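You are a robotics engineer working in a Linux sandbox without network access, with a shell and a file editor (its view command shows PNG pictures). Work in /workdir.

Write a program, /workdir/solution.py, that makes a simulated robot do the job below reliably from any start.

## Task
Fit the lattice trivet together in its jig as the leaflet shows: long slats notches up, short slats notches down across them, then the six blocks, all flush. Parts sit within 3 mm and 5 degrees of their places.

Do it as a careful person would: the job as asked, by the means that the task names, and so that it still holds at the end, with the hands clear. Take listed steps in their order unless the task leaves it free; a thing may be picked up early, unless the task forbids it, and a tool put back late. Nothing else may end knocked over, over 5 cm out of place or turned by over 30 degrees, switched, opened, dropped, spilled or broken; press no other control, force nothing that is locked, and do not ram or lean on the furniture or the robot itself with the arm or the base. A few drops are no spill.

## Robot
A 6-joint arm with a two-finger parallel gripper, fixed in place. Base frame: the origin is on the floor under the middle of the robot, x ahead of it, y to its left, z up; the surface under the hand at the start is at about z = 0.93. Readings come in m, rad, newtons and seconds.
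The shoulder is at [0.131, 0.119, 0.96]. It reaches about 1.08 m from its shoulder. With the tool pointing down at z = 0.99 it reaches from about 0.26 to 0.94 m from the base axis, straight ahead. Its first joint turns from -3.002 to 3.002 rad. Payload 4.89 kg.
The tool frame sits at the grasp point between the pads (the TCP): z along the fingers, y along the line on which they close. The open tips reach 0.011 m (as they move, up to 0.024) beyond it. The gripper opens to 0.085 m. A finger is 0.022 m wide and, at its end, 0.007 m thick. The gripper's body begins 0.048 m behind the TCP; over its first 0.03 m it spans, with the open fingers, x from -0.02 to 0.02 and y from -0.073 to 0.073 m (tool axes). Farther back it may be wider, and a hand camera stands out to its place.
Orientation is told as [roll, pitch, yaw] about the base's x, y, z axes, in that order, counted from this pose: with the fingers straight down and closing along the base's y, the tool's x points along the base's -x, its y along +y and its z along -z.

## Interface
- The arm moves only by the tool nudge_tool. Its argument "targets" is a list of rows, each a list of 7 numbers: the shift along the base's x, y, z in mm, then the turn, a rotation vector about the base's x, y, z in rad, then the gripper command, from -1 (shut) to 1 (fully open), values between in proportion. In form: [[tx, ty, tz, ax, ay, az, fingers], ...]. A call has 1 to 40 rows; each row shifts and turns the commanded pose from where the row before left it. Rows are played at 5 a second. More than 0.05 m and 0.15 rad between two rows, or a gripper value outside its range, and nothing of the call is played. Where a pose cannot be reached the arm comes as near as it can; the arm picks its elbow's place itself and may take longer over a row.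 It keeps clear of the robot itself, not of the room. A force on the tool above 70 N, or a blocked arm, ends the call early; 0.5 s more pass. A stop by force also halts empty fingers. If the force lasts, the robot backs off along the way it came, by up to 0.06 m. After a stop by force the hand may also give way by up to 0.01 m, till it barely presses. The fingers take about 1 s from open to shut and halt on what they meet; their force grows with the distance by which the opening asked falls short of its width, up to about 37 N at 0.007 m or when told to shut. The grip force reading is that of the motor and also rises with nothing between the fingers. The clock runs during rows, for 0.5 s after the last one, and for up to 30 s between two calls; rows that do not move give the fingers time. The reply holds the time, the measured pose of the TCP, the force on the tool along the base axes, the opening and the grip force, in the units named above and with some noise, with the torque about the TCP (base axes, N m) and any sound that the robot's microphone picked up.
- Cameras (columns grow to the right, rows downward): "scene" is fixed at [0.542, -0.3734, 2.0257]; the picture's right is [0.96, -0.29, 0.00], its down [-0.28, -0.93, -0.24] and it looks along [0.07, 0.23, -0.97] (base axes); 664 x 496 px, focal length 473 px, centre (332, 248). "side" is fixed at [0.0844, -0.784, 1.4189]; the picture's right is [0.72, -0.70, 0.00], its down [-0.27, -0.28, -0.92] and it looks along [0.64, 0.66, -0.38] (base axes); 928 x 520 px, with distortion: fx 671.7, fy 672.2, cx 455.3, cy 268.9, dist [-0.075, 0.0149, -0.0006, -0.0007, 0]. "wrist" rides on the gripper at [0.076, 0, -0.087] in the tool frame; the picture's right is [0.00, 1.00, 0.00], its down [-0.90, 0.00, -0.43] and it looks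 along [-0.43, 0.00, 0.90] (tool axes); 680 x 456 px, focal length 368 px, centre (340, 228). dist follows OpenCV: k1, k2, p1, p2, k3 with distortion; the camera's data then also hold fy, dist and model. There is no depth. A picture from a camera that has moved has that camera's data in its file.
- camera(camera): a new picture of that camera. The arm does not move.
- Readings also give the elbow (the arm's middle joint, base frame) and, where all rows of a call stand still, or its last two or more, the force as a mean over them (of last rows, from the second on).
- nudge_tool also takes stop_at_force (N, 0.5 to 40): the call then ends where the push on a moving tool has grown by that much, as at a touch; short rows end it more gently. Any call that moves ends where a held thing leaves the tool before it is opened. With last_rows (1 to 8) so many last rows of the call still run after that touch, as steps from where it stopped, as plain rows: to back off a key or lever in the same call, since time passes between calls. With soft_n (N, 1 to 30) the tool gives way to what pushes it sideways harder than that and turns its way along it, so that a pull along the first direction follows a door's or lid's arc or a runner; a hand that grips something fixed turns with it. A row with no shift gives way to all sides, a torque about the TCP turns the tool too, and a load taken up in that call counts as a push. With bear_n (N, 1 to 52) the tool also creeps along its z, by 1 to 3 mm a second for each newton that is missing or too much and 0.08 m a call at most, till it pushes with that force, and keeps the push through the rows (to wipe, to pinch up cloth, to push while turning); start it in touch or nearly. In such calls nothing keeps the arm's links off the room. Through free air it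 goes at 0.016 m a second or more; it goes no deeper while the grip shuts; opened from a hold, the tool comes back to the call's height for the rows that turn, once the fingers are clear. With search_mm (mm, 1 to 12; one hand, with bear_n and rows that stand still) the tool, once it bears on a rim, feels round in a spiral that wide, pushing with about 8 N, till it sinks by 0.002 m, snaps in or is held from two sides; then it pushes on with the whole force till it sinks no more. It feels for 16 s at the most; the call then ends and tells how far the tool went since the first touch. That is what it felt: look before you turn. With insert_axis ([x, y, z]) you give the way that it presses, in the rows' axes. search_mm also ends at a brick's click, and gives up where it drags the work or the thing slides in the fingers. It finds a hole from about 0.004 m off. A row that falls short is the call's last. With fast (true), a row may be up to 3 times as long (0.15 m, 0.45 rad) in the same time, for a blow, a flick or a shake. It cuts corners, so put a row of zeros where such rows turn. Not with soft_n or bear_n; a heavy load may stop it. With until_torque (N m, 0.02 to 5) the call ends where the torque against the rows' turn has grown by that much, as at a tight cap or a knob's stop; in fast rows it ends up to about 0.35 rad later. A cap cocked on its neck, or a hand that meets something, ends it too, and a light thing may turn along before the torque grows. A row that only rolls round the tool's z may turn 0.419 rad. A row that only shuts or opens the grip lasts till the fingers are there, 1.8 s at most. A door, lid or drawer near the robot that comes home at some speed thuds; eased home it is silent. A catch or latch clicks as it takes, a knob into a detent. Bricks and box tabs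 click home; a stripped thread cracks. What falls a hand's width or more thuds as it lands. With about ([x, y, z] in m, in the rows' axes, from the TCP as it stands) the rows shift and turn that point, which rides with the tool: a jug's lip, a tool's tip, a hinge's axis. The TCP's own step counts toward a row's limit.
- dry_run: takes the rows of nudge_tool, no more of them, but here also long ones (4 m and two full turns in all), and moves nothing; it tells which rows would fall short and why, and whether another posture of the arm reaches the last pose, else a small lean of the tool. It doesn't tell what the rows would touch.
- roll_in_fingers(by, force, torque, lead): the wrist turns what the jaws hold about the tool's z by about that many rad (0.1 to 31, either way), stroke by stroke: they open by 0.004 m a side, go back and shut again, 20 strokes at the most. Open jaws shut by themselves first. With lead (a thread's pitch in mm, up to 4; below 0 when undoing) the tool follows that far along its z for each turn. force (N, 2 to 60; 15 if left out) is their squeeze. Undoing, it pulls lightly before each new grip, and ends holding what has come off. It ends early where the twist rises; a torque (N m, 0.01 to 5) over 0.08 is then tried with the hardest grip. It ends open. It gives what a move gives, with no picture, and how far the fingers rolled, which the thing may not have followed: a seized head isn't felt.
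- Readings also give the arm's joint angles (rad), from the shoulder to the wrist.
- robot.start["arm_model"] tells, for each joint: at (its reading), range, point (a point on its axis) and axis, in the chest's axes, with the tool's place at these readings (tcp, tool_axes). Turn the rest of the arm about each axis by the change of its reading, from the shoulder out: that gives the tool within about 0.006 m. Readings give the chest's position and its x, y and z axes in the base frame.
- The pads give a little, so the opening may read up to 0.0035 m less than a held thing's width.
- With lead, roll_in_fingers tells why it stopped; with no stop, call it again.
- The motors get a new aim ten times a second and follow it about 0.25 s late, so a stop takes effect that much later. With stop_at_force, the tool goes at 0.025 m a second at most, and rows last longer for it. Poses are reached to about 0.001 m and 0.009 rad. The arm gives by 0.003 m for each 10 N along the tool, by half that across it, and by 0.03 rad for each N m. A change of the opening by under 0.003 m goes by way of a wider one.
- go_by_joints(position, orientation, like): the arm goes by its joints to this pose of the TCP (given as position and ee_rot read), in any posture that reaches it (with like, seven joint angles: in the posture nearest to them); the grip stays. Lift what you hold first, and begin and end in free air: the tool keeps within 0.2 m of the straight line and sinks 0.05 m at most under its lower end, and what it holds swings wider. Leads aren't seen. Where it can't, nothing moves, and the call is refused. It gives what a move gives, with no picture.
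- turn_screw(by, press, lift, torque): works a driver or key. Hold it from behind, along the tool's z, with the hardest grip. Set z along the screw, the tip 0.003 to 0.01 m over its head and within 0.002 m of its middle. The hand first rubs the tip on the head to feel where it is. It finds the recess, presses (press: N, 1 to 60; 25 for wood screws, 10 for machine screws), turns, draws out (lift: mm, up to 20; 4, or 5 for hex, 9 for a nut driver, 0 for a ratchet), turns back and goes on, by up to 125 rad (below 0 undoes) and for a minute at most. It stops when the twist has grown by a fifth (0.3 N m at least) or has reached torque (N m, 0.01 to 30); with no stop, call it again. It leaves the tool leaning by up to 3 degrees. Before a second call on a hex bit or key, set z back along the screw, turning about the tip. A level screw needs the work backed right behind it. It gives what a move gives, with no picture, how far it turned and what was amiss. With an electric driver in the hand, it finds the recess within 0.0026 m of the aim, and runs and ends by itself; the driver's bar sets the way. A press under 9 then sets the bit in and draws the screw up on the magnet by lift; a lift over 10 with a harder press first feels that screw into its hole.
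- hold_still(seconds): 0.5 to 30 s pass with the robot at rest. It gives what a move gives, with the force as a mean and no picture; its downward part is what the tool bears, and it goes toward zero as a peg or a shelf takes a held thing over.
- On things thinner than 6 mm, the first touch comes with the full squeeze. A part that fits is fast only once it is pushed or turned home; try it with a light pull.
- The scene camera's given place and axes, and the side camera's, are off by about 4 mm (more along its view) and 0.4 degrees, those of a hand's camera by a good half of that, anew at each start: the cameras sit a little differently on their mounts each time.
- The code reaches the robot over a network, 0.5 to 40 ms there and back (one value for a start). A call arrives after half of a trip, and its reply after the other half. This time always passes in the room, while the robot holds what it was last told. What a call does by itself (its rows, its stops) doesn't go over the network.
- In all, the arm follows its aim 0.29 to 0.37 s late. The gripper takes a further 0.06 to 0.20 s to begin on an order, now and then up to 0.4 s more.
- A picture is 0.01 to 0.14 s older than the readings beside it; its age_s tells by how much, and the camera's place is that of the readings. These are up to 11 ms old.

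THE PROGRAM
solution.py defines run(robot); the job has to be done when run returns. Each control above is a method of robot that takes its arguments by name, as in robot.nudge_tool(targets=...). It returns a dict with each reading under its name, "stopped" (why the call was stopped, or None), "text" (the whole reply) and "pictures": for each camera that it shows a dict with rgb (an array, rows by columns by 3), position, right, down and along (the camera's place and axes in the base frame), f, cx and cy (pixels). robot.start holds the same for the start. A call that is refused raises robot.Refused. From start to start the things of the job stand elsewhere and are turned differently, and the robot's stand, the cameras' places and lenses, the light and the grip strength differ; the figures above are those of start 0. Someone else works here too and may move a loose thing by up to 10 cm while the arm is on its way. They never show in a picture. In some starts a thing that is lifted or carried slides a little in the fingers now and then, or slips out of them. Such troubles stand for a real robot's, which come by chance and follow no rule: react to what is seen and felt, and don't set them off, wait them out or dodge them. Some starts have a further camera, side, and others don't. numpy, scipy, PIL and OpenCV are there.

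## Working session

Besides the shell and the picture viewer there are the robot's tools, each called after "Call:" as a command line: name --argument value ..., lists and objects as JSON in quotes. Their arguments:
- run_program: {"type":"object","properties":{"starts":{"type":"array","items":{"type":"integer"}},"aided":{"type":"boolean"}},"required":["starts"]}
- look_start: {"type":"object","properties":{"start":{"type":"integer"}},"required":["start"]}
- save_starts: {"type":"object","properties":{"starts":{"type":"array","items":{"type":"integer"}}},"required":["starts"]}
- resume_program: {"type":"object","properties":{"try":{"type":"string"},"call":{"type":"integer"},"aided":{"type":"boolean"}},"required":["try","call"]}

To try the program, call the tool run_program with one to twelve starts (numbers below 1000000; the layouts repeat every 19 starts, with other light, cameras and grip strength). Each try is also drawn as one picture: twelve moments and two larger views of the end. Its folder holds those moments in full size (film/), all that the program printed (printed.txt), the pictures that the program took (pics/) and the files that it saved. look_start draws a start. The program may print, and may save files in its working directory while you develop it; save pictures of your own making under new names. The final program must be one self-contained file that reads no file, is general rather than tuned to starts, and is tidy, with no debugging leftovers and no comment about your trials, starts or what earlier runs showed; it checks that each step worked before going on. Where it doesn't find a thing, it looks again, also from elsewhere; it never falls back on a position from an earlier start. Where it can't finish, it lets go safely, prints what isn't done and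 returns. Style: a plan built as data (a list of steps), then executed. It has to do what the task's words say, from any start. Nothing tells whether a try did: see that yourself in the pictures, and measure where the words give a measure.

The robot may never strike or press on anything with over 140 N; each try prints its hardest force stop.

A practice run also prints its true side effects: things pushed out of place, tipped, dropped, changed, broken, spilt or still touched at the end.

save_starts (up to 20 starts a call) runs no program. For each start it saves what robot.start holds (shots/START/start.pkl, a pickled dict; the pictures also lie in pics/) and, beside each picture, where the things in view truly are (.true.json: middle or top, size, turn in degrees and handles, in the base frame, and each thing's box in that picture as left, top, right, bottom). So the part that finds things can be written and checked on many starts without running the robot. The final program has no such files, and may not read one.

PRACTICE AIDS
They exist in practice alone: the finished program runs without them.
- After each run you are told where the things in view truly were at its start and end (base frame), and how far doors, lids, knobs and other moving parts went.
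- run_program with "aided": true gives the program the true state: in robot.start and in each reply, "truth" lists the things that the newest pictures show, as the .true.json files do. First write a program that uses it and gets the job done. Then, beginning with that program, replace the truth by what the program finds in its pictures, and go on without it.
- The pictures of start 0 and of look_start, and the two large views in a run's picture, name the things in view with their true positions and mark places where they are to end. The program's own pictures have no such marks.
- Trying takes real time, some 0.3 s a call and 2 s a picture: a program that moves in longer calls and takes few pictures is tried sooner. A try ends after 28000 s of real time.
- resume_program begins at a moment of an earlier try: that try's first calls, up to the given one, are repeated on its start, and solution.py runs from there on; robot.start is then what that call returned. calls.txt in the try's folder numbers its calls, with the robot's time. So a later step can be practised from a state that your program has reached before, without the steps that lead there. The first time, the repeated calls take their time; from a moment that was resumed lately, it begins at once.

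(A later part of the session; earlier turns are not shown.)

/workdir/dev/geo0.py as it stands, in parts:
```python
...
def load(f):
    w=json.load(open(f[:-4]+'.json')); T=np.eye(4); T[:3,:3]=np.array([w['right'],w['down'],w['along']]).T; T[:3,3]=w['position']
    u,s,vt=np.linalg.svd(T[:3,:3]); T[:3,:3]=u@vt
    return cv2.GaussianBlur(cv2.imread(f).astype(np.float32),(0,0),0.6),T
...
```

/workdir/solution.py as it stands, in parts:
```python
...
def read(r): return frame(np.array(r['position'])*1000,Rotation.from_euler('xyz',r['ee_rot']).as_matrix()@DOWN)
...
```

Call:
run_program --starts '[0,1,2,3,8,10]' --aided true

```text
start 0: the program ran to its end; ended at 64 s after 62 calls; force stops 0; side effects: none; picture: runs/006_start0/film.png
truly, at the start (base frame, m): trivet jig middle [0.87, -0.123, 0.957], turned -170.0 degrees; long walnut slat middle [0.84, 0.045, 0.951], turned 0.0 degrees; long maple slat middle [0.84, 0.09, 0.951], turned 0.0 degrees; long maple slat middle [0.646, 0.209, 0.94], turned -91.0 degrees; long walnut slat middle [0.925, 0.16, 0.951], turned -170.0 degrees; short walnut slat middle [0.621, -0.252, 0.94], turned 83.0 degrees; short maple slat middle [0.892, -0.328, 0.951], turned -169.0 degrees; short maple slat middle [0.749, -0.441, 0.951], turned -91.0 degrees; short maple slat middle [0.839, -0.549, 0.94], turned -140.0 degrees; short walnut slat middle [0.666, -0.463, 0.951], turned -95.0 degrees; padauk inlay block middle [0.65, -0.011, 0.947], turned -55.0 degrees; padauk inlay block middle [0.685, -0.133, 0.951], turned -33.0 degrees; padauk inlay block middle [0.633, -0.055, 0.943], turned -93.0 degrees; padauk inlay block middle [0.906, -0.399, 0.951], turned -171.0 degrees; walnut inlay block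 middle [0.7, 0.045, 0.951], turned -62.0 degrees; walnut inlay block middle [0.678, -0.253, 0.951], turned -34.0 degrees
truly, at the end (base frame, m): trivet jig middle [0.87, -0.123, 0.957], turned -170.0 degrees; long walnut slat middle [0.84, 0.045, 0.951], turned 0.0 degrees; long maple slat middle [0.84, 0.09, 0.951], turned 0.0 degrees; long maple slat middle [0.646, 0.209, 0.94], turned -91.0 degrees; long walnut slat middle [0.925, 0.16, 0.951], turned -170.0 degrees; short walnut slat middle [0.621, -0.252, 0.94], turned 83.0 degrees; short maple slat middle [0.892, -0.328, 0.951], turned -169.0 degrees; short maple slat middle [0.749, -0.441, 0.951], turned -91.0 degrees; short maple slat middle [0.839, -0.549, 0.94], turned -140.0 degrees; short walnut slat middle [0.666, -0.463, 0.951], turned -95.0 degrees; padauk inlay block middle [0.65, -0.011, 0.947], turned -55.0 degrees; padauk inlay block middle [0.685, -0.133, 0.951], turned -33.0 degrees; padauk inlay block middle [0.633, -0.055, 0.943], turned -93.0 degrees; padauk inlay block middle [0.906, -0.399, 0.951], turned -171.0 degrees; walnut inlay block middle [0.7, 0.045, 0.951], turned -62.0 degrees; walnut inlay block middle [0.678, -0.253, 0.951], turned -34.0 degrees
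stopped stopped in row 4: the arm was blocked (hand on something outside); the commanded pose is now the measured one
stopped stopped in row 2: the arm was blocked; the commanded pose is now the measured one
stopped stopped in row 3: the arm was blocked; the commanded pose is now the measured one
stopped stopped in row 2: the arm was blocked (hand on something outside); the commanded pose is now the measured one
stopped stopped in row 5: the arm was blocked (forearm on something outside); the commanded pose is now the measured one
stopped stopped in row 5: the arm was blocked; the commanded pose is now the measured one

start 1: the program ran to its end; ended at 68 s after 62 calls; force stops 0; side effects: none; picture: runs/006_start1/film.png
truly, at the start (base frame, m): trivet jig middle [0.809, -0.014, 0.957], turned 9.0 degrees; long walnut slat middle [0.76, 0.143, 0.951], turned -10.0 degrees; long maple slat middle [0.79, 0.19, 0.951], turned 0.0 degrees; long maple slat middle [0.85, 0.326, 0.951], turned -143.0 degrees; long walnut slat middle [0.79, 0.235, 0.951], turned 0.0 degrees; short walnut slat middle [0.803, -0.187, 0.951], turned 160.0 degrees; short maple slat middle [0.574, -0.197, 0.94], turned 83.0 degrees; short maple slat middle [0.76, -0.247, 0.951], turned -3.0 degrees; short maple slat middle [0.838, -0.355, 0.951], turned 178.0 degrees; short walnut slat middle [0.843, -0.439, 0.94], turned 19.0 degrees; padauk inlay block middle [0.589, 0.108, 0.943], turned 176.0 degrees; padauk inlay block middle [0.599, 0.152, 0.947], turned 132.0 degrees; padauk inlay block middle [0.707, -0.354, 0.951], turned -69.0 degrees; padauk inlay block middle [0.641, -0.385, 0.951], turned 175.0 degrees; walnut inlay block middle [0.635, -0.068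, 0.951], turned -34.0 degrees; walnut inlay block middle [0.593, -0.009, 0.945], turned -119.0 degrees
truly, at the end (base frame, m): trivet jig middle [0.809, -0.014, 0.957], turned 9.0 degrees; long walnut slat middle [0.76, 0.143, 0.951], turned -10.0 degrees; long maple slat middle [0.79, 0.19, 0.951], turned 0.0 degrees; long maple slat middle [0.85, 0.326, 0.951], turned -143.0 degrees; long walnut slat middle [0.79, 0.235, 0.951], turned 0.0 degrees; short walnut slat middle [0.803, -0.187, 0.951], turned 160.0 degrees; short maple slat middle [0.574, -0.197, 0.94], turned 83.0 degrees; short maple slat middle [0.76, -0.247, 0.951], turned -3.0 degrees; short maple slat middle [0.838, -0.355, 0.951], turned 178.0 degrees; short walnut slat middle [0.843, -0.439, 0.94], turned 19.0 degrees; padauk inlay block middle [0.589, 0.108, 0.943], turned 176.0 degrees; padauk inlay block middle [0.599, 0.152, 0.947], turned 132.0 degrees; padauk inlay block middle [0.707, -0.354, 0.951], turned -69.0 degrees; padauk inlay block middle [0.641, -0.385, 0.951], turned 175.0 degrees; walnut inlay block middle [0.635, -0.068, 0.951], turned -34.0 degrees; walnut inlay block middle [0.593, -0.009, 0.945], turned -119.0 degrees
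stopped stopped in row 4: the arm was blocked; the commanded pose is now the measured one

start 2: the program ran to its end; ended at 66 s after 57 calls; force stops 0; side effects: none; picture: runs/006_start2/film.png
truly, at the start (base frame, m): trivet jig middle [0.761, -0.046, 0.957], turned 2.0 degrees; long walnut slat middle [0.74, 0.145, 0.951], turned 0.0 degrees; long maple slat middle [0.74, 0.19, 0.951], turned 0.0 degrees; long maple slat middle [0.627, 0.334, 0.951], turned -176.0 degrees; long walnut slat middle [0.74, 0.235, 0.951], turned 0.0 degrees; short walnut slat middle [0.75, -0.225, 0.951], turned 0.0 degrees; short maple slat middle [0.501, -0.211, 0.94], turned 83.0 degrees; short maple slat middle [0.757, -0.446, 0.936], turned 147.0 degrees; short maple slat middle [0.774, -0.275, 0.951], turned 9.0 degrees; short walnut slat middle [0.718, -0.343, 0.951], turned -19.0 degrees; padauk inlay block middle [0.793, 0.094, 0.951], turned -153.0 degrees; padauk inlay block middle [0.57, 0.028, 0.951], turned 11.0 degrees; padauk inlay block middle [0.54, -0.326, 0.94], turned -29.0 degrees; padauk inlay block middle [0.522, -0.086, 0.94], turned -170.0 degrees; walnut inlay block middle [0.562, 0.114, 0.951], turned -154.0 degrees; walnut inlay block middle [0.644, 0.091, 0.951], turned 74.0 degrees
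truly, at the end (base frame, m): trivet jig middle [0.761, -0.046, 0.957], turned 2.0 degrees; long walnut slat middle [0.74, 0.145, 0.951], turned 0.0 degrees; long maple slat middle [0.74, 0.19, 0.951], turned 0.0 degrees; long maple slat middle [0.627, 0.334, 0.951], turned -176.0 degrees; long walnut slat middle [0.74, 0.235, 0.951], turned 0.0 degrees; short walnut slat middle [0.75, -0.225, 0.951], turned 0.0 degrees; short maple slat middle [0.501, -0.211, 0.94], turned 83.0 degrees; short maple slat middle [0.757, -0.446, 0.936], turned 147.0 degrees; short maple slat middle [0.774, -0.275, 0.951], turned 9.0 degrees; short walnut slat middle [0.718, -0.343, 0.951], turned -19.0 degrees; padauk inlay block middle [0.793, 0.094, 0.951], turned -153.0 degrees; padauk inlay block middle [0.57, 0.028, 0.951], turned 11.0 degrees; padauk inlay block middle [0.54, -0.326, 0.94], turned -29.0 degrees; padauk inlay block middle [0.522, -0.086, 0.94], turned -170.0 degrees; walnut inlay block middle [0.562, 0.114, 0.951], turned -154.0 degrees; walnut inlay block middle [0.644, 0.091, 0.951], turned 74.0 degrees
stopped stopped in row 3: the arm was blocked; the commanded pose is now the measured one
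stopped stopped in row 3: the arm was blocked; the commanded pose is now the measured one

start 3: the program ran to its end; ended at 61 s after 57 calls; force stops 0; side effects: none; picture: runs/006_start3/film.png
truly, at the start (base frame, m): trivet jig middle [0.574, -0.071, 0.957], turned -8.0 degrees; long walnut slat middle [0.74, 0.095, 0.951], turned 0.0 degrees; long maple slat middle [0.74, 0.14, 0.951], turned 0.0 degrees; long maple slat middle [0.649, 0.249, 0.951], turned -177.0 degrees; long walnut slat middle [0.729, 0.192, 0.951], turned 13.0 degrees; short walnut slat middle [0.573, -0.284, 0.951], turned 12.0 degrees; short maple slat middle [0.545, -0.399, 0.949], turned 10.0 degrees; short maple slat middle [0.75, -0.32, 0.951], turned 0.0 degrees; short maple slat middle [0.827, -0.376, 0.951], turned -172.0 degrees; short walnut slat middle [0.799, -0.163, 0.951], turned -11.0 degrees; padauk inlay block middle [0.588, 0.135, 0.951], turned -117.0 degrees; padauk inlay block middle [0.517, 0.196, 0.94], turned 112.0 degrees; padauk inlay block middle [0.721, -0.232, 0.951], turned -61.0 degrees; padauk inlay block middle [0.74, -0.47, 0.94], turned -22.0 degrees; walnut inlay block middle [0.527, 0.132, 0.94], turned -85.0 degrees; walnut inlay block middle [0.742, -0.079, 0.951], turned 110.0 degrees
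truly, at the end (base frame, m): trivet jig middle [0.574, -0.071, 0.957], turned -8.0 degrees; long walnut slat middle [0.74, 0.095, 0.951], turned 0.0 degrees; long maple slat middle [0.74, 0.14, 0.951], turned 0.0 degrees; long maple slat middle [0.649, 0.249, 0.951], turned -177.0 degrees; long walnut slat middle [0.729, 0.192, 0.951], turned 13.0 degrees; short walnut slat middle [0.573, -0.284, 0.951], turned 12.0 degrees; short maple slat middle [0.545, -0.399, 0.949], turned 10.0 degrees; short maple slat middle [0.75, -0.32, 0.951], turned 0.0 degrees; short maple slat middle [0.827, -0.376, 0.951], turned -172.0 degrees; short walnut slat middle [0.799, -0.163, 0.951], turned -11.0 degrees; padauk inlay block middle [0.588, 0.135, 0.951], turned -117.0 degrees; padauk inlay block middle [0.517, 0.196, 0.94], turned 112.0 degrees; padauk inlay block middle [0.721, -0.232, 0.951], turned -61.0 degrees; padauk inlay block middle [0.74, -0.47, 0.94], turned -22.0 degrees; walnut inlay block middle [0.527, 0.132, 0.94], turned -85.0 degrees; walnut inlay block middle [0.742, -0.079, 0.951], turned 110.0 degrees
stopped stopped in row 4: the arm was blocked (hand on something outside); the commanded pose is now the measured one
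stopped stopped in row 2: the arm was blocked; the commanded pose is now the measured one
stopped stopped in row 3: the arm was blocked; the commanded pose is now the measured one
stopped stopped in row 3: the arm was blocked; the commanded pose is now the measured one
stopped stopped in row 2: the arm was blocked; the commanded pose is now the measured one
stopped stopped in row 4: the arm was blocked (forearm on something outside); the commanded pose is now the measured one
stopped stopped in row 3: the arm was blocked (forearm on something outside); the commanded pose is now the measured one

start 8: the program ran to its end; ended at 83 s after 77 calls; force stops 0; side effects: none; picture: runs/006_start8/film.png
truly, at the start (base frame, m): trivet jig middle [0.73, -0.02, 0.957], turned -90.0 degrees; long walnut slat middle [0.519, 0.186, 0.947], turned -145.0 degrees; long maple slat middle [0.74, 0.19, 0.951], turned 0.0 degrees; long maple slat middle [0.717, 0.327, 0.951], turned -11.0 degrees; long walnut slat middle [0.74, 0.235, 0.951], turned 0.0 degrees; short walnut slat middle [0.75, -0.225, 0.951], turned 0.0 degrees; short maple slat middle [0.738, -0.178, 0.951], turned 173.0 degrees; short maple slat middle [0.504, -0.231, 0.946], turned -156.0 degrees; short maple slat middle [0.75, -0.36, 0.951], turned 0.0 degrees; short walnut slat middle [0.759, -0.442, 0.946], turned -134.0 degrees; padauk inlay block middle [0.551, 0.071, 0.947], turned 45.0 degrees; padauk inlay block middle [0.541, -0.008, 0.945], turned 150.0 degrees; padauk inlay block middle [0.584, -0.369, 0.951], turned -144.0 degrees; padauk inlay block middle [0.788, -0.327, 0.951], turned 177.0 degrees; walnut inlay block middle [0.502, 0.068, 0.94], turned 90.0 degrees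; walnut inlay block middle [0.612, -0.276, 0.951], turned -169.0 degrees
truly, at the end (base frame, m): trivet jig middle [0.73, -0.02, 0.957], turned -90.0 degrees; long walnut slat middle [0.519, 0.186, 0.947], turned -145.0 degrees; long maple slat middle [0.74, 0.19, 0.951], turned 0.0 degrees; long maple slat middle [0.717, 0.327, 0.951], turned -11.0 degrees; long walnut slat middle [0.74, 0.235, 0.951], turned 0.0 degrees; short walnut slat middle [0.75, -0.225, 0.951], turned 0.0 degrees; short maple slat middle [0.738, -0.178, 0.951], turned 173.0 degrees; short maple slat middle [0.504, -0.231, 0.946], turned -156.0 degrees; short maple slat middle [0.75, -0.36, 0.951], turned 0.0 degrees; short walnut slat middle [0.759, -0.442, 0.946], turned -134.0 degrees; padauk inlay block middle [0.551, 0.071, 0.947], turned 45.0 degrees; padauk inlay block middle [0.541, -0.008, 0.945], turned 150.0 degrees; padauk inlay block middle [0.584, -0.369, 0.951], turned -144.0 degrees; padauk inlay block middle [0.788, -0.327, 0.951], turned 177.0 degrees; walnut inlay block middle [0.502, 0.068, 0.94], turned 90.0 degrees; walnut inlay block middle [0.612, -0.276, 0.951], turned -169.0 degrees
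stopped stopped in row 3: the arm was blocked; the commanded pose is now the measured one
stopped stopped in row 3: the arm was blocked (hand on something outside); the commanded pose is now the measured one
stopped stopped in row 3: the arm was blocked; the commanded pose is now the measured one

start 10: the program ran to its end; ended at 69 s after 62 calls; force stops 0; side effects: none; picture: runs/006_start10/film.png
truly, at the start (base frame, m): trivet jig middle [0.83, 0.08, 0.957], turned -90.0 degrees; long walnut slat middle [0.84, 0.245, 0.951], turned 0.0 degrees; long maple slat middle [0.793, 0.28, 0.951], turned 174.0 degrees; long maple slat middle [0.843, 0.469, 0.948], turned 154.0 degrees; long walnut slat middle [0.892, 0.324, 0.951], turned 175.0 degrees; short walnut slat middle [0.929, -0.226, 0.951], turned 162.0 degrees; short maple slat middle [0.608, 0.057, 0.94], turned -71.0 degrees; short maple slat middle [0.909, -0.136, 0.951], turned -14.0 degrees; short maple slat middle [0.899, -0.341, 0.94], turned 155.0 degrees; short walnut slat middle [0.759, -0.259, 0.951], turned 12.0 degrees; padauk inlay block middle [0.648, 0.341, 0.945], turned 81.0 degrees; padauk inlay block middle [0.614, 0.291, 0.94], turned -132.0 degrees; padauk inlay block middle [0.635, 0.243, 0.943], turned -25.0 degrees; padauk inlay block middle [0.699, -0.006, 0.951], turned 145.0 degrees; walnut inlay block middle [0.686, 0.105, 0.951], turned 175.0 degrees; walnut inlay block middle [0.602, -0.132, 0.94], turned 149.0 degrees
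truly, at the end (base frame, m): trivet jig middle [0.83, 0.08, 0.957], turned -90.0 degrees; long walnut slat middle [0.84, 0.245, 0.951], turned 0.0 degrees; long maple slat middle [0.793, 0.28, 0.951], turned 174.0 degrees; long maple slat middle [0.843, 0.469, 0.948], turned 154.0 degrees; long walnut slat middle [0.892, 0.324, 0.951], turned 175.0 degrees; short walnut slat middle [0.929, -0.226, 0.951], turned 162.0 degrees; short maple slat middle [0.608, 0.057, 0.94], turned -71.0 degrees; short maple slat middle [0.909, -0.136, 0.951], turned -14.0 degrees; short maple slat middle [0.899, -0.341, 0.94], turned 155.0 degrees; short walnut slat middle [0.759, -0.259, 0.951], turned 12.0 degrees; padauk inlay block middle [0.648, 0.341, 0.945], turned 81.0 degrees; padauk inlay block middle [0.614, 0.291, 0.94], turned -132.0 degrees; padauk inlay block middle [0.635, 0.243, 0.943], turned -25.0 degrees; padauk inlay block middle [0.699, -0.006, 0.951], turned 145.0 degrees; walnut inlay block middle [0.686, 0.105, 0.951], turned 175.0 degrees; walnut inlay block middle [0.602, -0.132, 0.94], turned 149.0 degrees
```

```bash
cd /workdir; for s in 0 1 2 3 8 10; do echo == $s; grep -v -E "nudge_tool$|camera$" runs/006_start$s/calls.txt | cut -c1-150; done; python3 -c "
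import json,numpy as np
for s in (0,1,2,3,8,10):
    L=json.load(open(f'runs/006_start{s}/log.json'))
    print(s,' '.join(str(np.round(np.array(l['pose'])[:3,3]).astype(int).tolist()).replace(' ','') for l in L[:12]))
"
```

```text
== 0
== 1
== 2
== 3
== 8
== 10
0 [466,-379,1199] [470,-129,1199] [470,130,1201] [469,380,1199] [618,380,1204] [618,317,1203] [606,320,1200] [604,298,1200] [608,299,1199] [599,401,1191] [596,561,1193] [596,563,1192]
1 [471,-379,1201] [468,-130,1199] [468,130,1201] [468,379,1202] [535,390,1203] [534,142,1201] [534,-120,1202] [535,-369,1204] [677,-319,1175] [676,-100,1174] [674,121,1174] [673,341,1173]
2 [472,-380,1201] [472,-131,1202] [471,131,1196] [470,378,1198] [493,380,1201] [479,359,1194] [479,98,1198] [480,-154,1196] [616,-101,1163] [618,118,1164] [620,344,1163] [619,559,1163]
3 [471,-380,1200] [470,-131,1200] [469,130,1200] [470,380,1200] [533,383,1200] [523,388,1198] [509,372,1196] [508,353,1196] [515,357,1194] [509,421,1186] [504,437,1175] [503,649,1176]
8 [470,-379,1202] [469,-129,1201] [470,129,1198] [470,381,1201] [493,381,1202] [481,376,1199] [481,116,1197] [482,-133,1198] [618,-82,1168] [621,139,1170] [618,357,1169] [618,368,1168]
10 [470,-380,1200] [469,-130,1201] [470,129,1199] [469,381,1199] [620,378,1199] [619,130,1201] [620,-131,1199] [619,-379,1201] [759,-330,1171] [760,-110,1172] [758,109,1172] [758,333,1171]
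```

View /workdir/runs/006_start3/film.png

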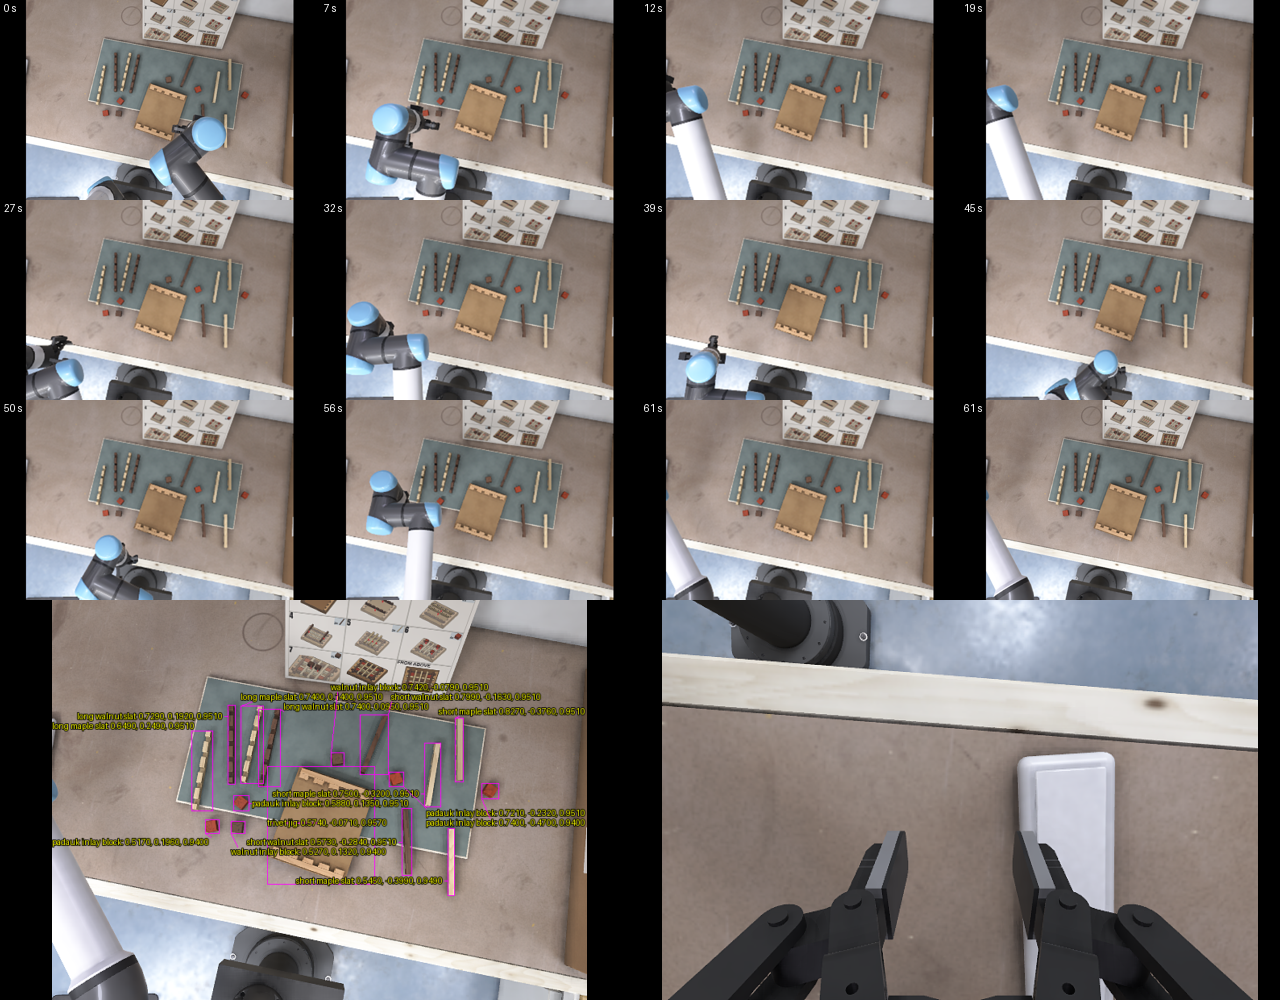

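```bash
cd /workdir; python3 -c "
import cv2,numpy as np,json
ims=[]
for s in (2,3,4,5,6,7,8,9,10,11,12,13,14,15,16,17):
    im=cv2.resize(cv2.imread(f'shots/{s}/pics/000_side.png'),None,fx=0.45,fy=0.45,interpolation=cv2.INTER_AREA); cv2.putText(im,str(s),(5,25),0,0.9,(0,0,255),2); ims.append(im)
cv2.imwrite('view/a.png',np.vstack([np.hstack(ims[i:i+4]) for i in range(0,16,4)]))
ims=[]
for s in (12,13,14,15,16,17,18,1):
    im=cv2.resize(cv2.imread(f'shots/{s}/pics/000_scene.png'),None,fx=0.62,fy=0.62,interpolation=cv2.INTER_AREA); cv2.putText(im,str(s),(5,25),0,0.9,(0,0,255),2); ims.append(im)
cv2.imwrite('view/b.png',np.vstack([np.hstack(ims[i:i+4]) for i in range(0,8,4)]))
"
```

```text
(no output)
```

View /workdir/view/a.png

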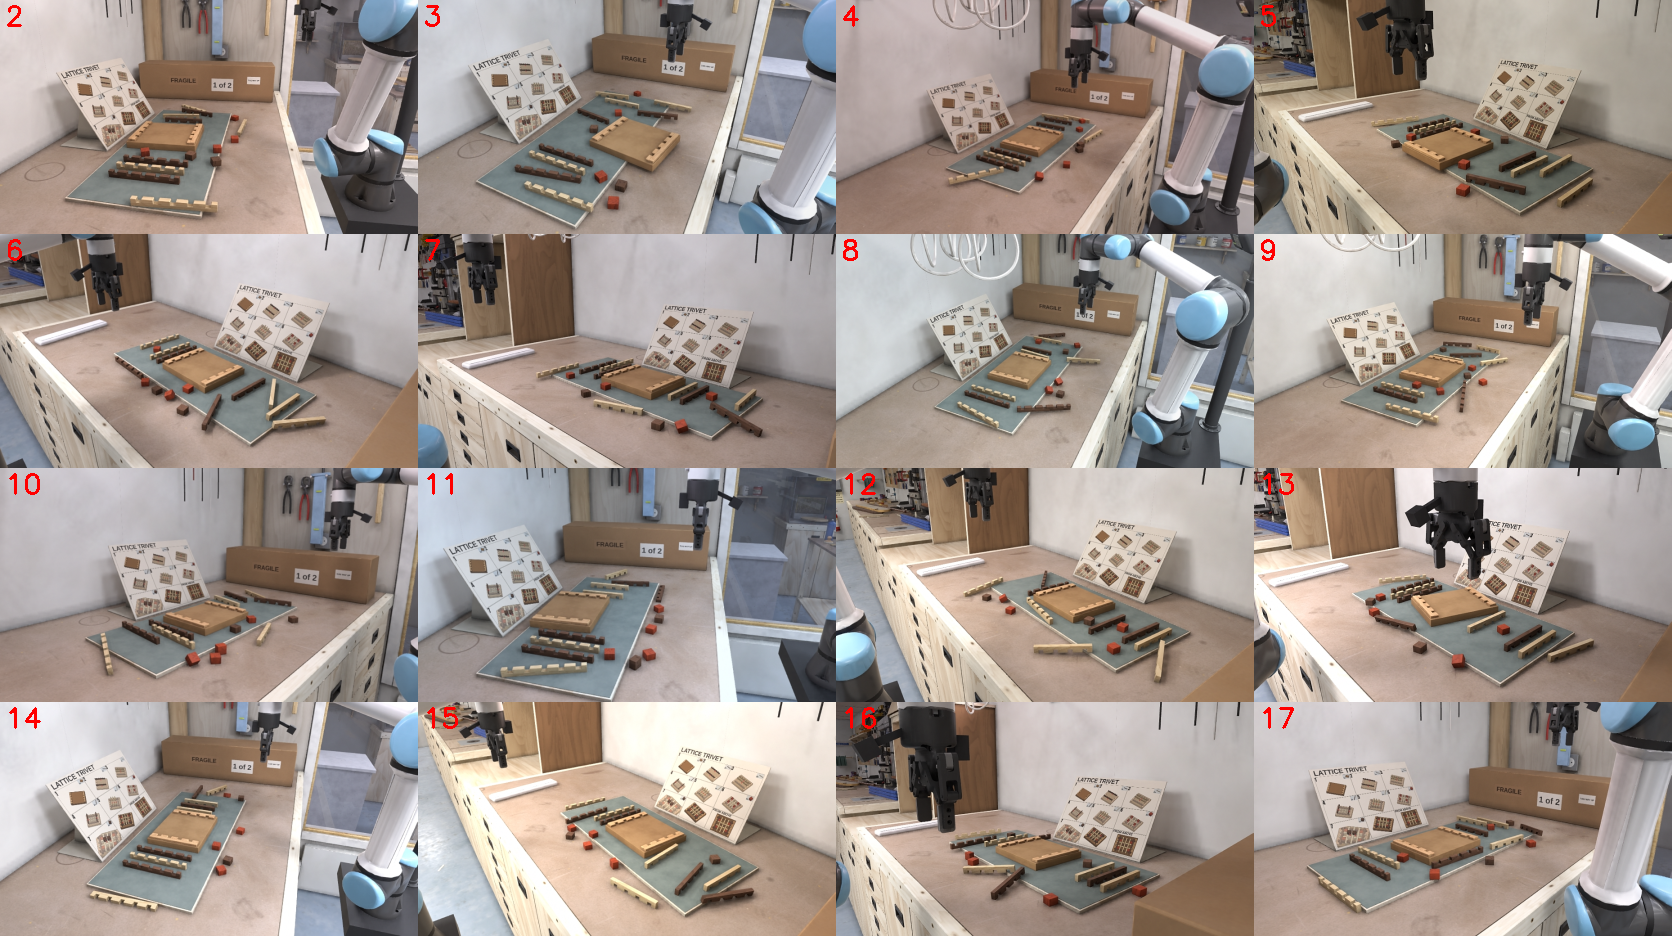

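View /workdir/view/b.png

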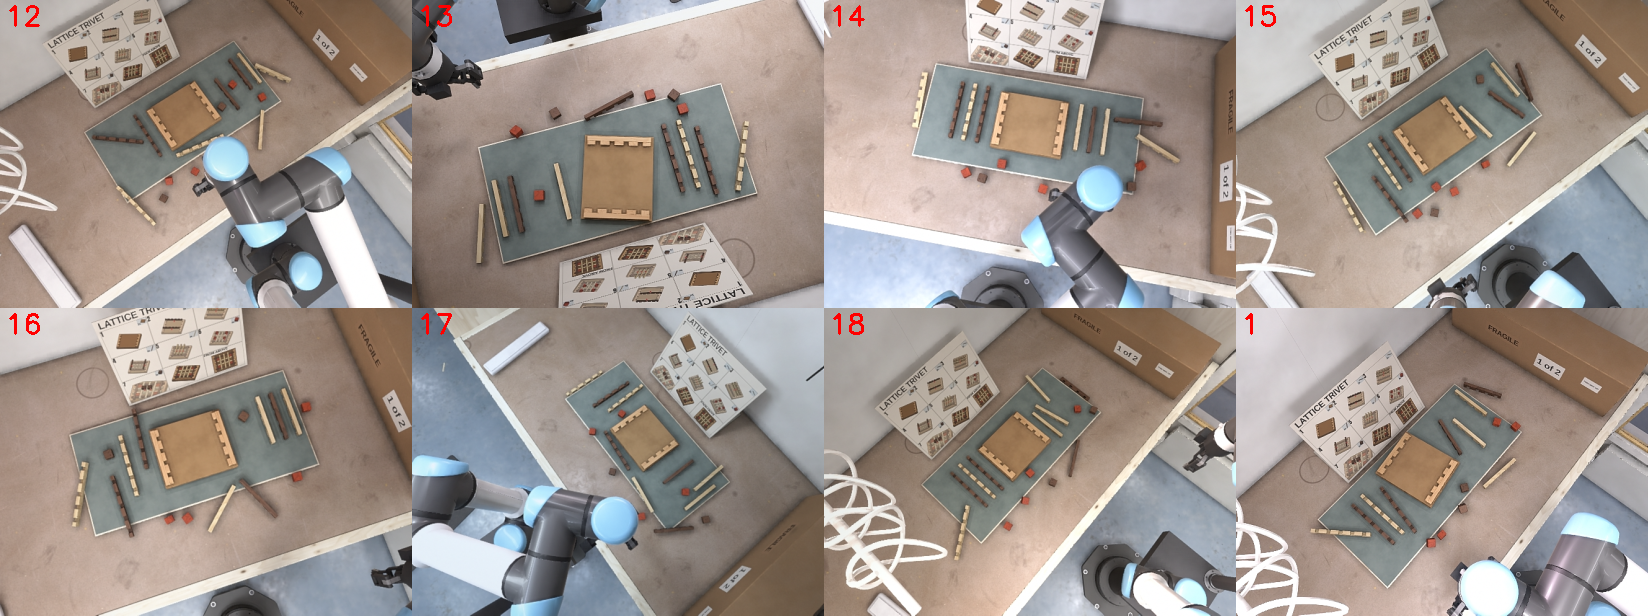

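```bash
cd /workdir; cat > dev/common.py <<'EOF'
import json,pickle,numpy as np,cv2
MATC={0:(830,-120),1:(780,-20),2:(730,-20),3:(730,-70),4:(730,-70),5:(780,30),6:(780,-20),7:(780,30),8:(730,-20),9:(780,30),10:(830,80),11:(830,30),12:(780,30),13:(730,30),14:(780,-20),15:(830,-20),16:(830,-20),17:(730,30),18:(880,-20)}
def start(s): return pickle.load(open(f'/workdir/shots/{s}/start.pkl','rb'))
def truth(s): return json.load(open(f'/workdir/shots/{s}/pics/000_scene.true.json'))['things']
EOF
cat > dev/room.py <<'EOF'
import sys; sys.path.insert(0,'dev')
from common import *
def proj(w,P):
    q=(P-w['position']*1000)@np.array([w['right'],w['down'],w['along']]).T; x=q[...,:2]/q[...,2:]
    if 'dist' in w: r2=(x**2).sum(-1,keepdims=True); x=x*(1+w['dist'][0]*r2+w['dist'][1]*r2*r2)
    return x*w['f']+[w['cx'],w['cy']]
def rect(s,cam,P):
    w=start(s)['pictures'][cam]; uv=proj(w,P+[*MATC[s],0]).astype(np.float32)
    return cv2.remap(w['rgb'][:,:,::-1].copy(),uv[...,0],uv[...,1],cv2.INTER_LINEAR)
def grid(im,x0,y0,sx,sy):
    for i in range(0,im.shape[1],50): cv2.line(im,(i,0),(i,im.shape[0]),(0,255,0),1); cv2.putText(im,str(x0+sx*i),(i+2,10),0,.35,(0,0,255))
    for i in range(0,im.shape[0],50): cv2.line(im,(0,i),(im.shape[1],i),(0,255,0),1); cv2.putText(im,str(y0+sy*i),(2,i+22),0,.35,(255,0,0))
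    return im
x,z=np.meshgrid(-400+2*np.arange(400.),1700-2*np.arange(250.)); rows=[]
for y in (450,550,650):
    rows.append(np.hstack([grid(rect(s,'side',np.dstack([x,x*0+y,z])),-400,1700,2,-2) for s in (4,8,9,7)]))
cv2.imwrite('view/a.png',np.vstack(rows))
y,x=np.meshgrid(900-2*np.arange(800.),500-2*np.arange(500.))
cv2.imwrite('view/b.png',np.hstack([grid(rect(s,'scene',np.dstack([x,y,x*0+935])),900,500,-2,-2) for s in (8,12)]))
for s in (4,8,9,7): print(start(s)['pictures']['side']['position']*1000-[*MATC[s],0])
EOF
python3 dev/room.py
```

```text
[-659.1 1086.9 1500.2]
[-586.4 1029.5 1632.7]
[-669.1 1026.6 1475. ]
[-789.  -674.7 1320.2]
```

View /workdir/view/a.png

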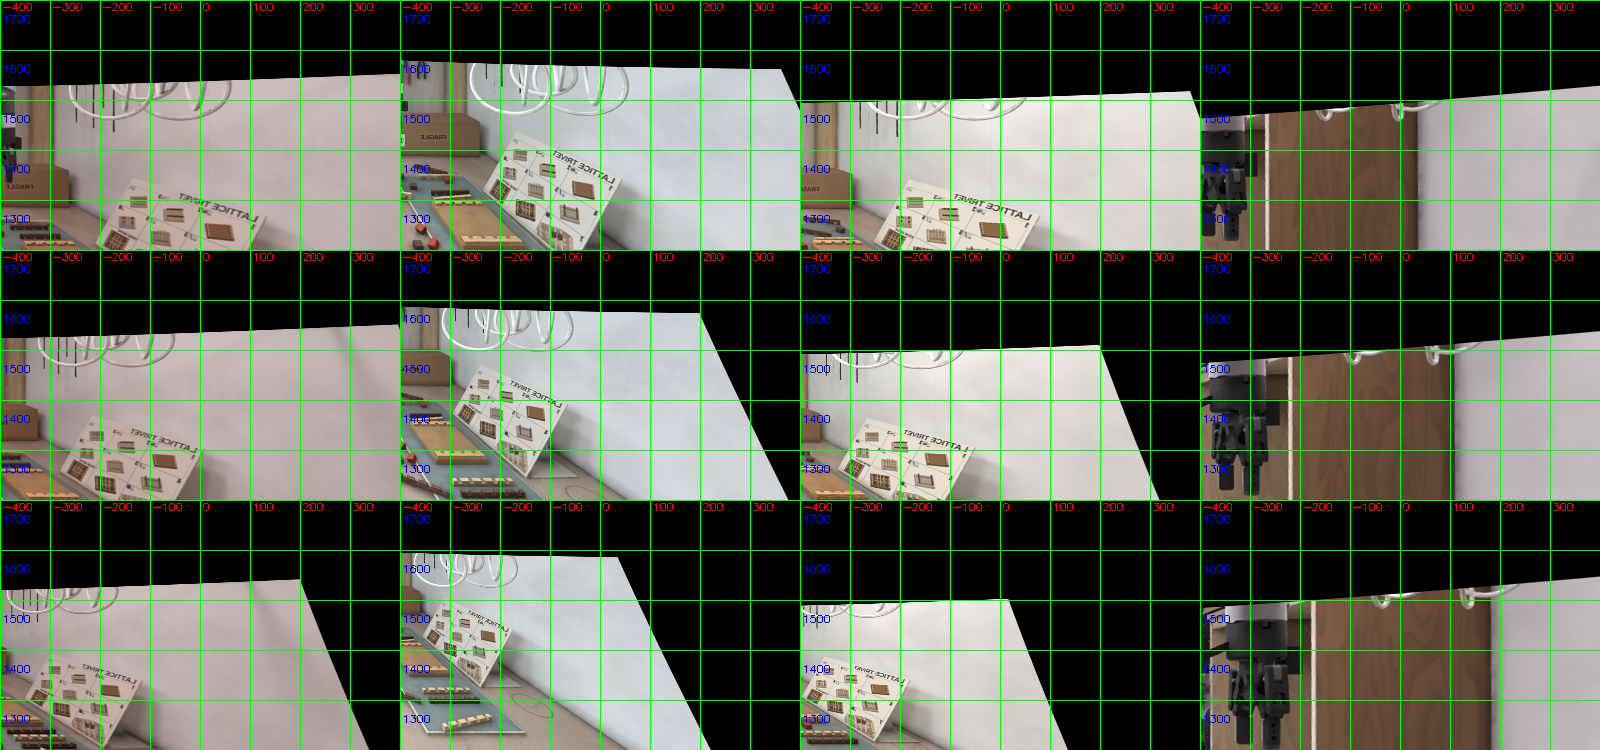

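View /workdir/view/b.png

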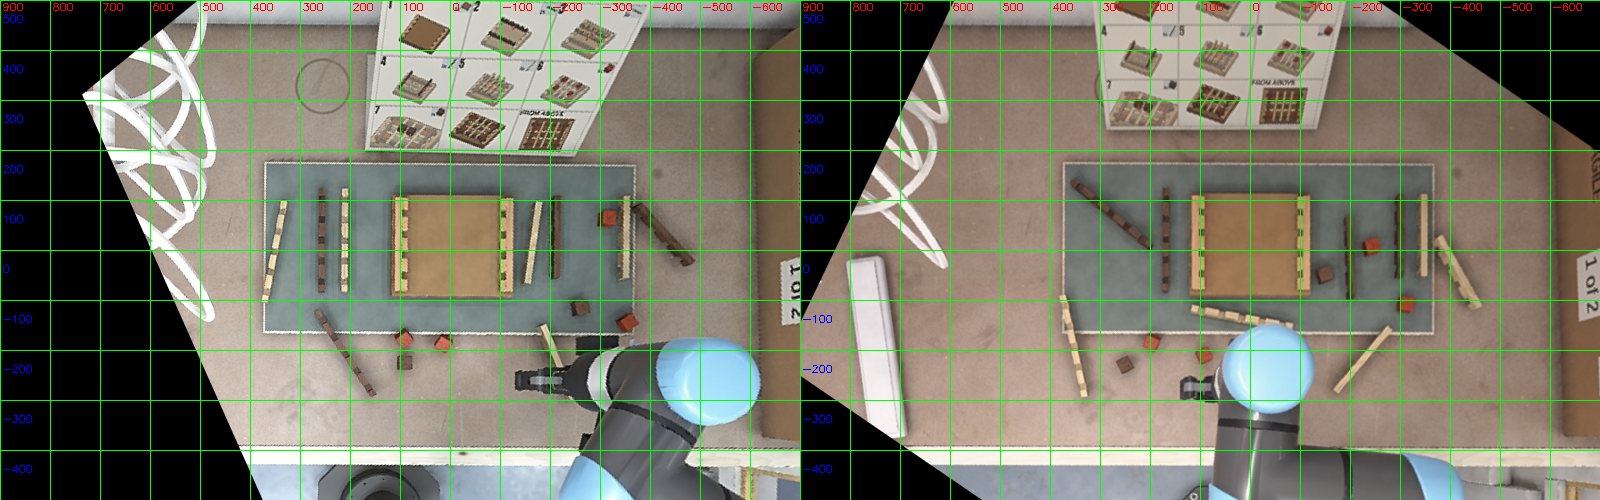

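```bash
cd /workdir
cat > dev/p1_geometry.py <<'EOF'
"""Fits the lattice trivet together in its jig.

Lengths are in mm and poses are 4x4 matrices in the base frame, unless said otherwise.
"""
from collections import namedtuple
from itertools import product

import cv2
import numpy as np
from scipy.spatial.transform import Rotation

X, Y, Z = np.eye(3)
DOWN = np.diag([-1.0, 1.0, -1.0])       # the tool's axes with the fingers straight down
QUARTER = np.pi / 2


# ---------------------------------------------------------------- poses

def turn(vector):
    return cv2.Rodrigues(np.asarray(vector, float))[0]


def turn_of(matrix):
    return Rotation.from_matrix(matrix[:3, :3]).as_rotvec()


def frame(place=(0, 0, 0), axes=np.eye(3)):
    pose = np.eye(4)
    pose[:3, :3], pose[:3, 3] = axes, place
    return pose


def inverse(pose):
    return frame(-pose[:3, 3] @ pose[:3, :3], pose[:3, :3].T)


def carry(pose, points):
    return points @ pose[:3, :3].T + pose[:3, 3]


def shifted(pose, by):
    return frame(pose[:3, 3] + by, pose[:3, :3])


def stepped(pose, step):
    """The pose shifted by step[:3] and turned about its own origin by step[3:]."""
    return frame(pose[:3, 3] + step[:3], turn(step[3:]) @ pose[:3, :3])


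def step_between(start, goal):
    return np.r_[goal[:3, 3] - start[:3, 3], turn_of(goal[:3, :3] @ start[:3, :3].T)]


def unit(vectors):
    return vectors / np.maximum(np.linalg.norm(vectors, axis=-1, keepdims=True), 1e-9)


def heading(vector):
    return np.arctan2(vector[1], vector[0])


def angle_between(a, b):
    return np.arccos(np.clip(unit(a) @ unit(b), -1, 1))


# ---------------------------------------------------------------- shapes

def box_edges(box, bevel=lambda a, b: 0.0):
    """The edges of a box: both ends, the normals of the two faces, and the bevel's size."""
    edges = []
    for along, sides in product(range(3), product((0, 1), repeat=2)):
        start, normals = np.array(box[0], float), []
        for axis, side in zip([k for k in range(3) if k != along], sides):
            start[axis] = box[side][axis]
            normals.append(np.eye(3)[axis] * (2 * side - 1))
        end = start.copy()
        end[along] = box[1][along]
        edges.append((start, end, *normals, bevel(*normals)))
    return edges


class Shape:
    """A rigid body made of boxes, with points strewn along its edges."""

    def __init__(self, boxes, edges, spacing):
        self.boxes = np.array(boxes, float)
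        self.hull = np.array([self.boxes[:, 0].min(0), self.boxes[:, 1].max(0)])
        self.size = self.hull[1] - self.hull[0]
        self.corners = np.array(list(product(*self.hull.T)))
        rows = []
        for start, end, first, second, bevel in edges:
            length, way = np.linalg.norm(end - start), unit(end - start)
            count = max(2, round((length - 3) / spacing))
            for s in 1.5 + (length - 3) * (np.arange(count) + 0.5) / count:
                rows.append(np.r_[start + s * way, way, first, second, bevel])
        self.points, self.ways, self.first, self.second, self.bevels = np.split(
            np.array(rows), [3, 6, 9, 12], axis=1)


def slat_shape(length, notches, side):
    """A slat along x whose notches open upward (side 1) or downward (side -1)."""
    half, gap, flip = length / 2, 6.55, np.array([1, 1, side])
    outline = [(-half, -10, 0), (half, -10, 0), (half, 10, 0)]
    for x in reversed(notches):
        outline += [(x + gap, 10, 1), (x + gap, 0, 0), (x - gap, 0, 0), (x - gap, 10, 1)]
    outline.append((-half, 10, 0))
    points = [np.array([x, 0.0, z]) for x, z, _ in outline]
    normals = [np.cross(Y, unit(b - a)) for a, b in zip(points, points[1:] + points[:1])]
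    edges = []
    for i, point in enumerate(points):
        a, b = point * flip, points[(i + 1) % len(points)] * flip
        edges += [(a + 6 * s * Y, b + 6 * s * Y, normals[i] * flip, s * Y, 0) for s in (-1, 1)]
        edges.append((a - 6 * Y, a + 6 * Y, normals[i - 1] * flip, normals[i] * flip, outline[i][2]))
    cuts = [-half] + [x + s * gap for x in notches for s in (-1, 1)] + [half]
    boxes = [((-half, -6, -10), (half, 6, 0))]
    boxes += [((a, -6, 0), (b, 6, 10)) for a, b in zip(cuts[::2], cuts[1::2])]
    return Shape(np.sort(np.array(boxes) * flip, axis=1), edges, 2.5)


def jig_shape():
    """The jig, with the origin in the middle of its floor and the long slats' way along x."""
    boxes = [((-118, -98, -JIG_BASE), (118, 98, 0))]
    edges = box_edges(boxes[0], lambda a, b: 1.8)
    cuts = [-90] + [y + s * 6.7 for y in LONG_ROWS for s in (-1, 1)] + [90]
    for side in (-1, 1):
        rail = np.sort([(side * 100.8, -90, 0), (side * 114, 90, JIG_RAIL)], axis=0)
        boxes.append(rail)
        edges += box_edges(rail)
        for a, b in zip(cuts[::2], cuts[1::2]):
            tooth = np.sort([(side * 89.8, a, 0), (side * 100.8, b, JIG_RAIL)], axis=0)
            boxes.append(tooth)
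            edges += [e for e in box_edges(tooth, lambda m, n: 1.5 * (m[1] != 0 and n[2] > 0))
                      if e[2][0] != side]
    return Shape(boxes, edges, 3.0)


def plain_shape(size, bevel, spacing):
    box = np.outer([-0.5, 0.5], size)
    return Shape([box], box_edges(box, lambda a, b: bevel), spacing)


LONG_ROWS, SHORT_ROWS = (-60, -20, 20, 60), (-80, -40, 0, 40, 80)
JIG_BASE, JIG_RAIL, PART_HEIGHT, MAT_HEIGHT = 22.0, 10.0, 20.0, 11.0
LONG = slat_shape(200, SHORT_ROWS, 1)
SHORT = slat_shape(160, LONG_ROWS, -1)
BLOCK = plain_shape((27, 27, PART_HEIGHT), 0.9, 2.0)
JIG = jig_shape()
MAT = plain_shape((340, 740, MAT_HEIGHT), 0.0, 12.0)
EOF
cat > dev/t_mat.py <<'EOF'
import sys; sys.path.insert(0,'dev')
from common import *
exec(open('dev/p1_geometry.py').read())
print(len(LONG.points),len(SHORT.points),len(BLOCK.points),len(JIG.points), LONG.first[0], SHORT.first[0],SHORT.points[0])
out=[]
for s in range(19):
    w=start(s)['pictures']['scene']
    y,x=np.meshgrid(np.arange(-800,800,5.),np.arange(350,1250,5.)); P=np.dstack([x,y,x*0+941])
    q=(P-w['position']*1000)@np.array([w['right'],w['down'],w['along']]).T; uv=(q[...,:2]/q[...,2:]*w['f']+[w['cx'],w['cy']]).astype(np.float32)
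    im=cv2.remap(w['rgb'].astype(np.float32),uv[...,0],uv[...,1],cv2.INTER_LINEAR,borderValue=(0,0,0))
    L=np.log(im+8); g=L[...,1]-0.75*L[...,0]-0.25*L[...,2]; g[im.sum(2)==0]=np.nan
    g=np.nan_to_num(np.clip(g-np.nanmedian(g),-0.0,0.2))
    a=cv2.boxFilter(g,-1,(148,68),normalize=False); b=cv2.boxFilter(g,-1,(168,88),normalize=False)
    sc=a/(148*68)-(b-a)/(168*88-148*68); i=np.unravel_index(sc.argmax(),sc.shape)
    print(s,P[i][:2]-MATC[s],round(sc.max(),3),end=' | ')
EOF
python3 dev/t_mat.py
```

```text
478 390 128 1416 [ 0.  0. -1.] [0. 0. 1.] [-77.25396825  -6.          10.        ]
0 [ 0. -5.] 0.074 | 1 [5. 0.] 0.077 | 2 [0. 5.] 0.075 | 3 [10.  5.] 0.077 | 4 [0. 5.] 0.072 | 5 [ 0. -5.] 0.08 | 6 [0. 0.] 0.074 | 7 [ 5. 10.] 0.075 | 8 [5. 5.] 0.075 | 9 [ 5. -5.] 0.071 | 10 [10. 10.] 0.077 | 11 [ 5. -5.] 0.078 | 12 [5. 5.] 0.063 | 13 [ 0. 10.] 0.077 | 14 [0. 5.] 0.066 | 15 [-10. -10.] 0.08 | 16 [5. 0.] 0.077 | 17 [0. 5.] 0.077 | 18 [ 0. 10.] 0.08 | 
```

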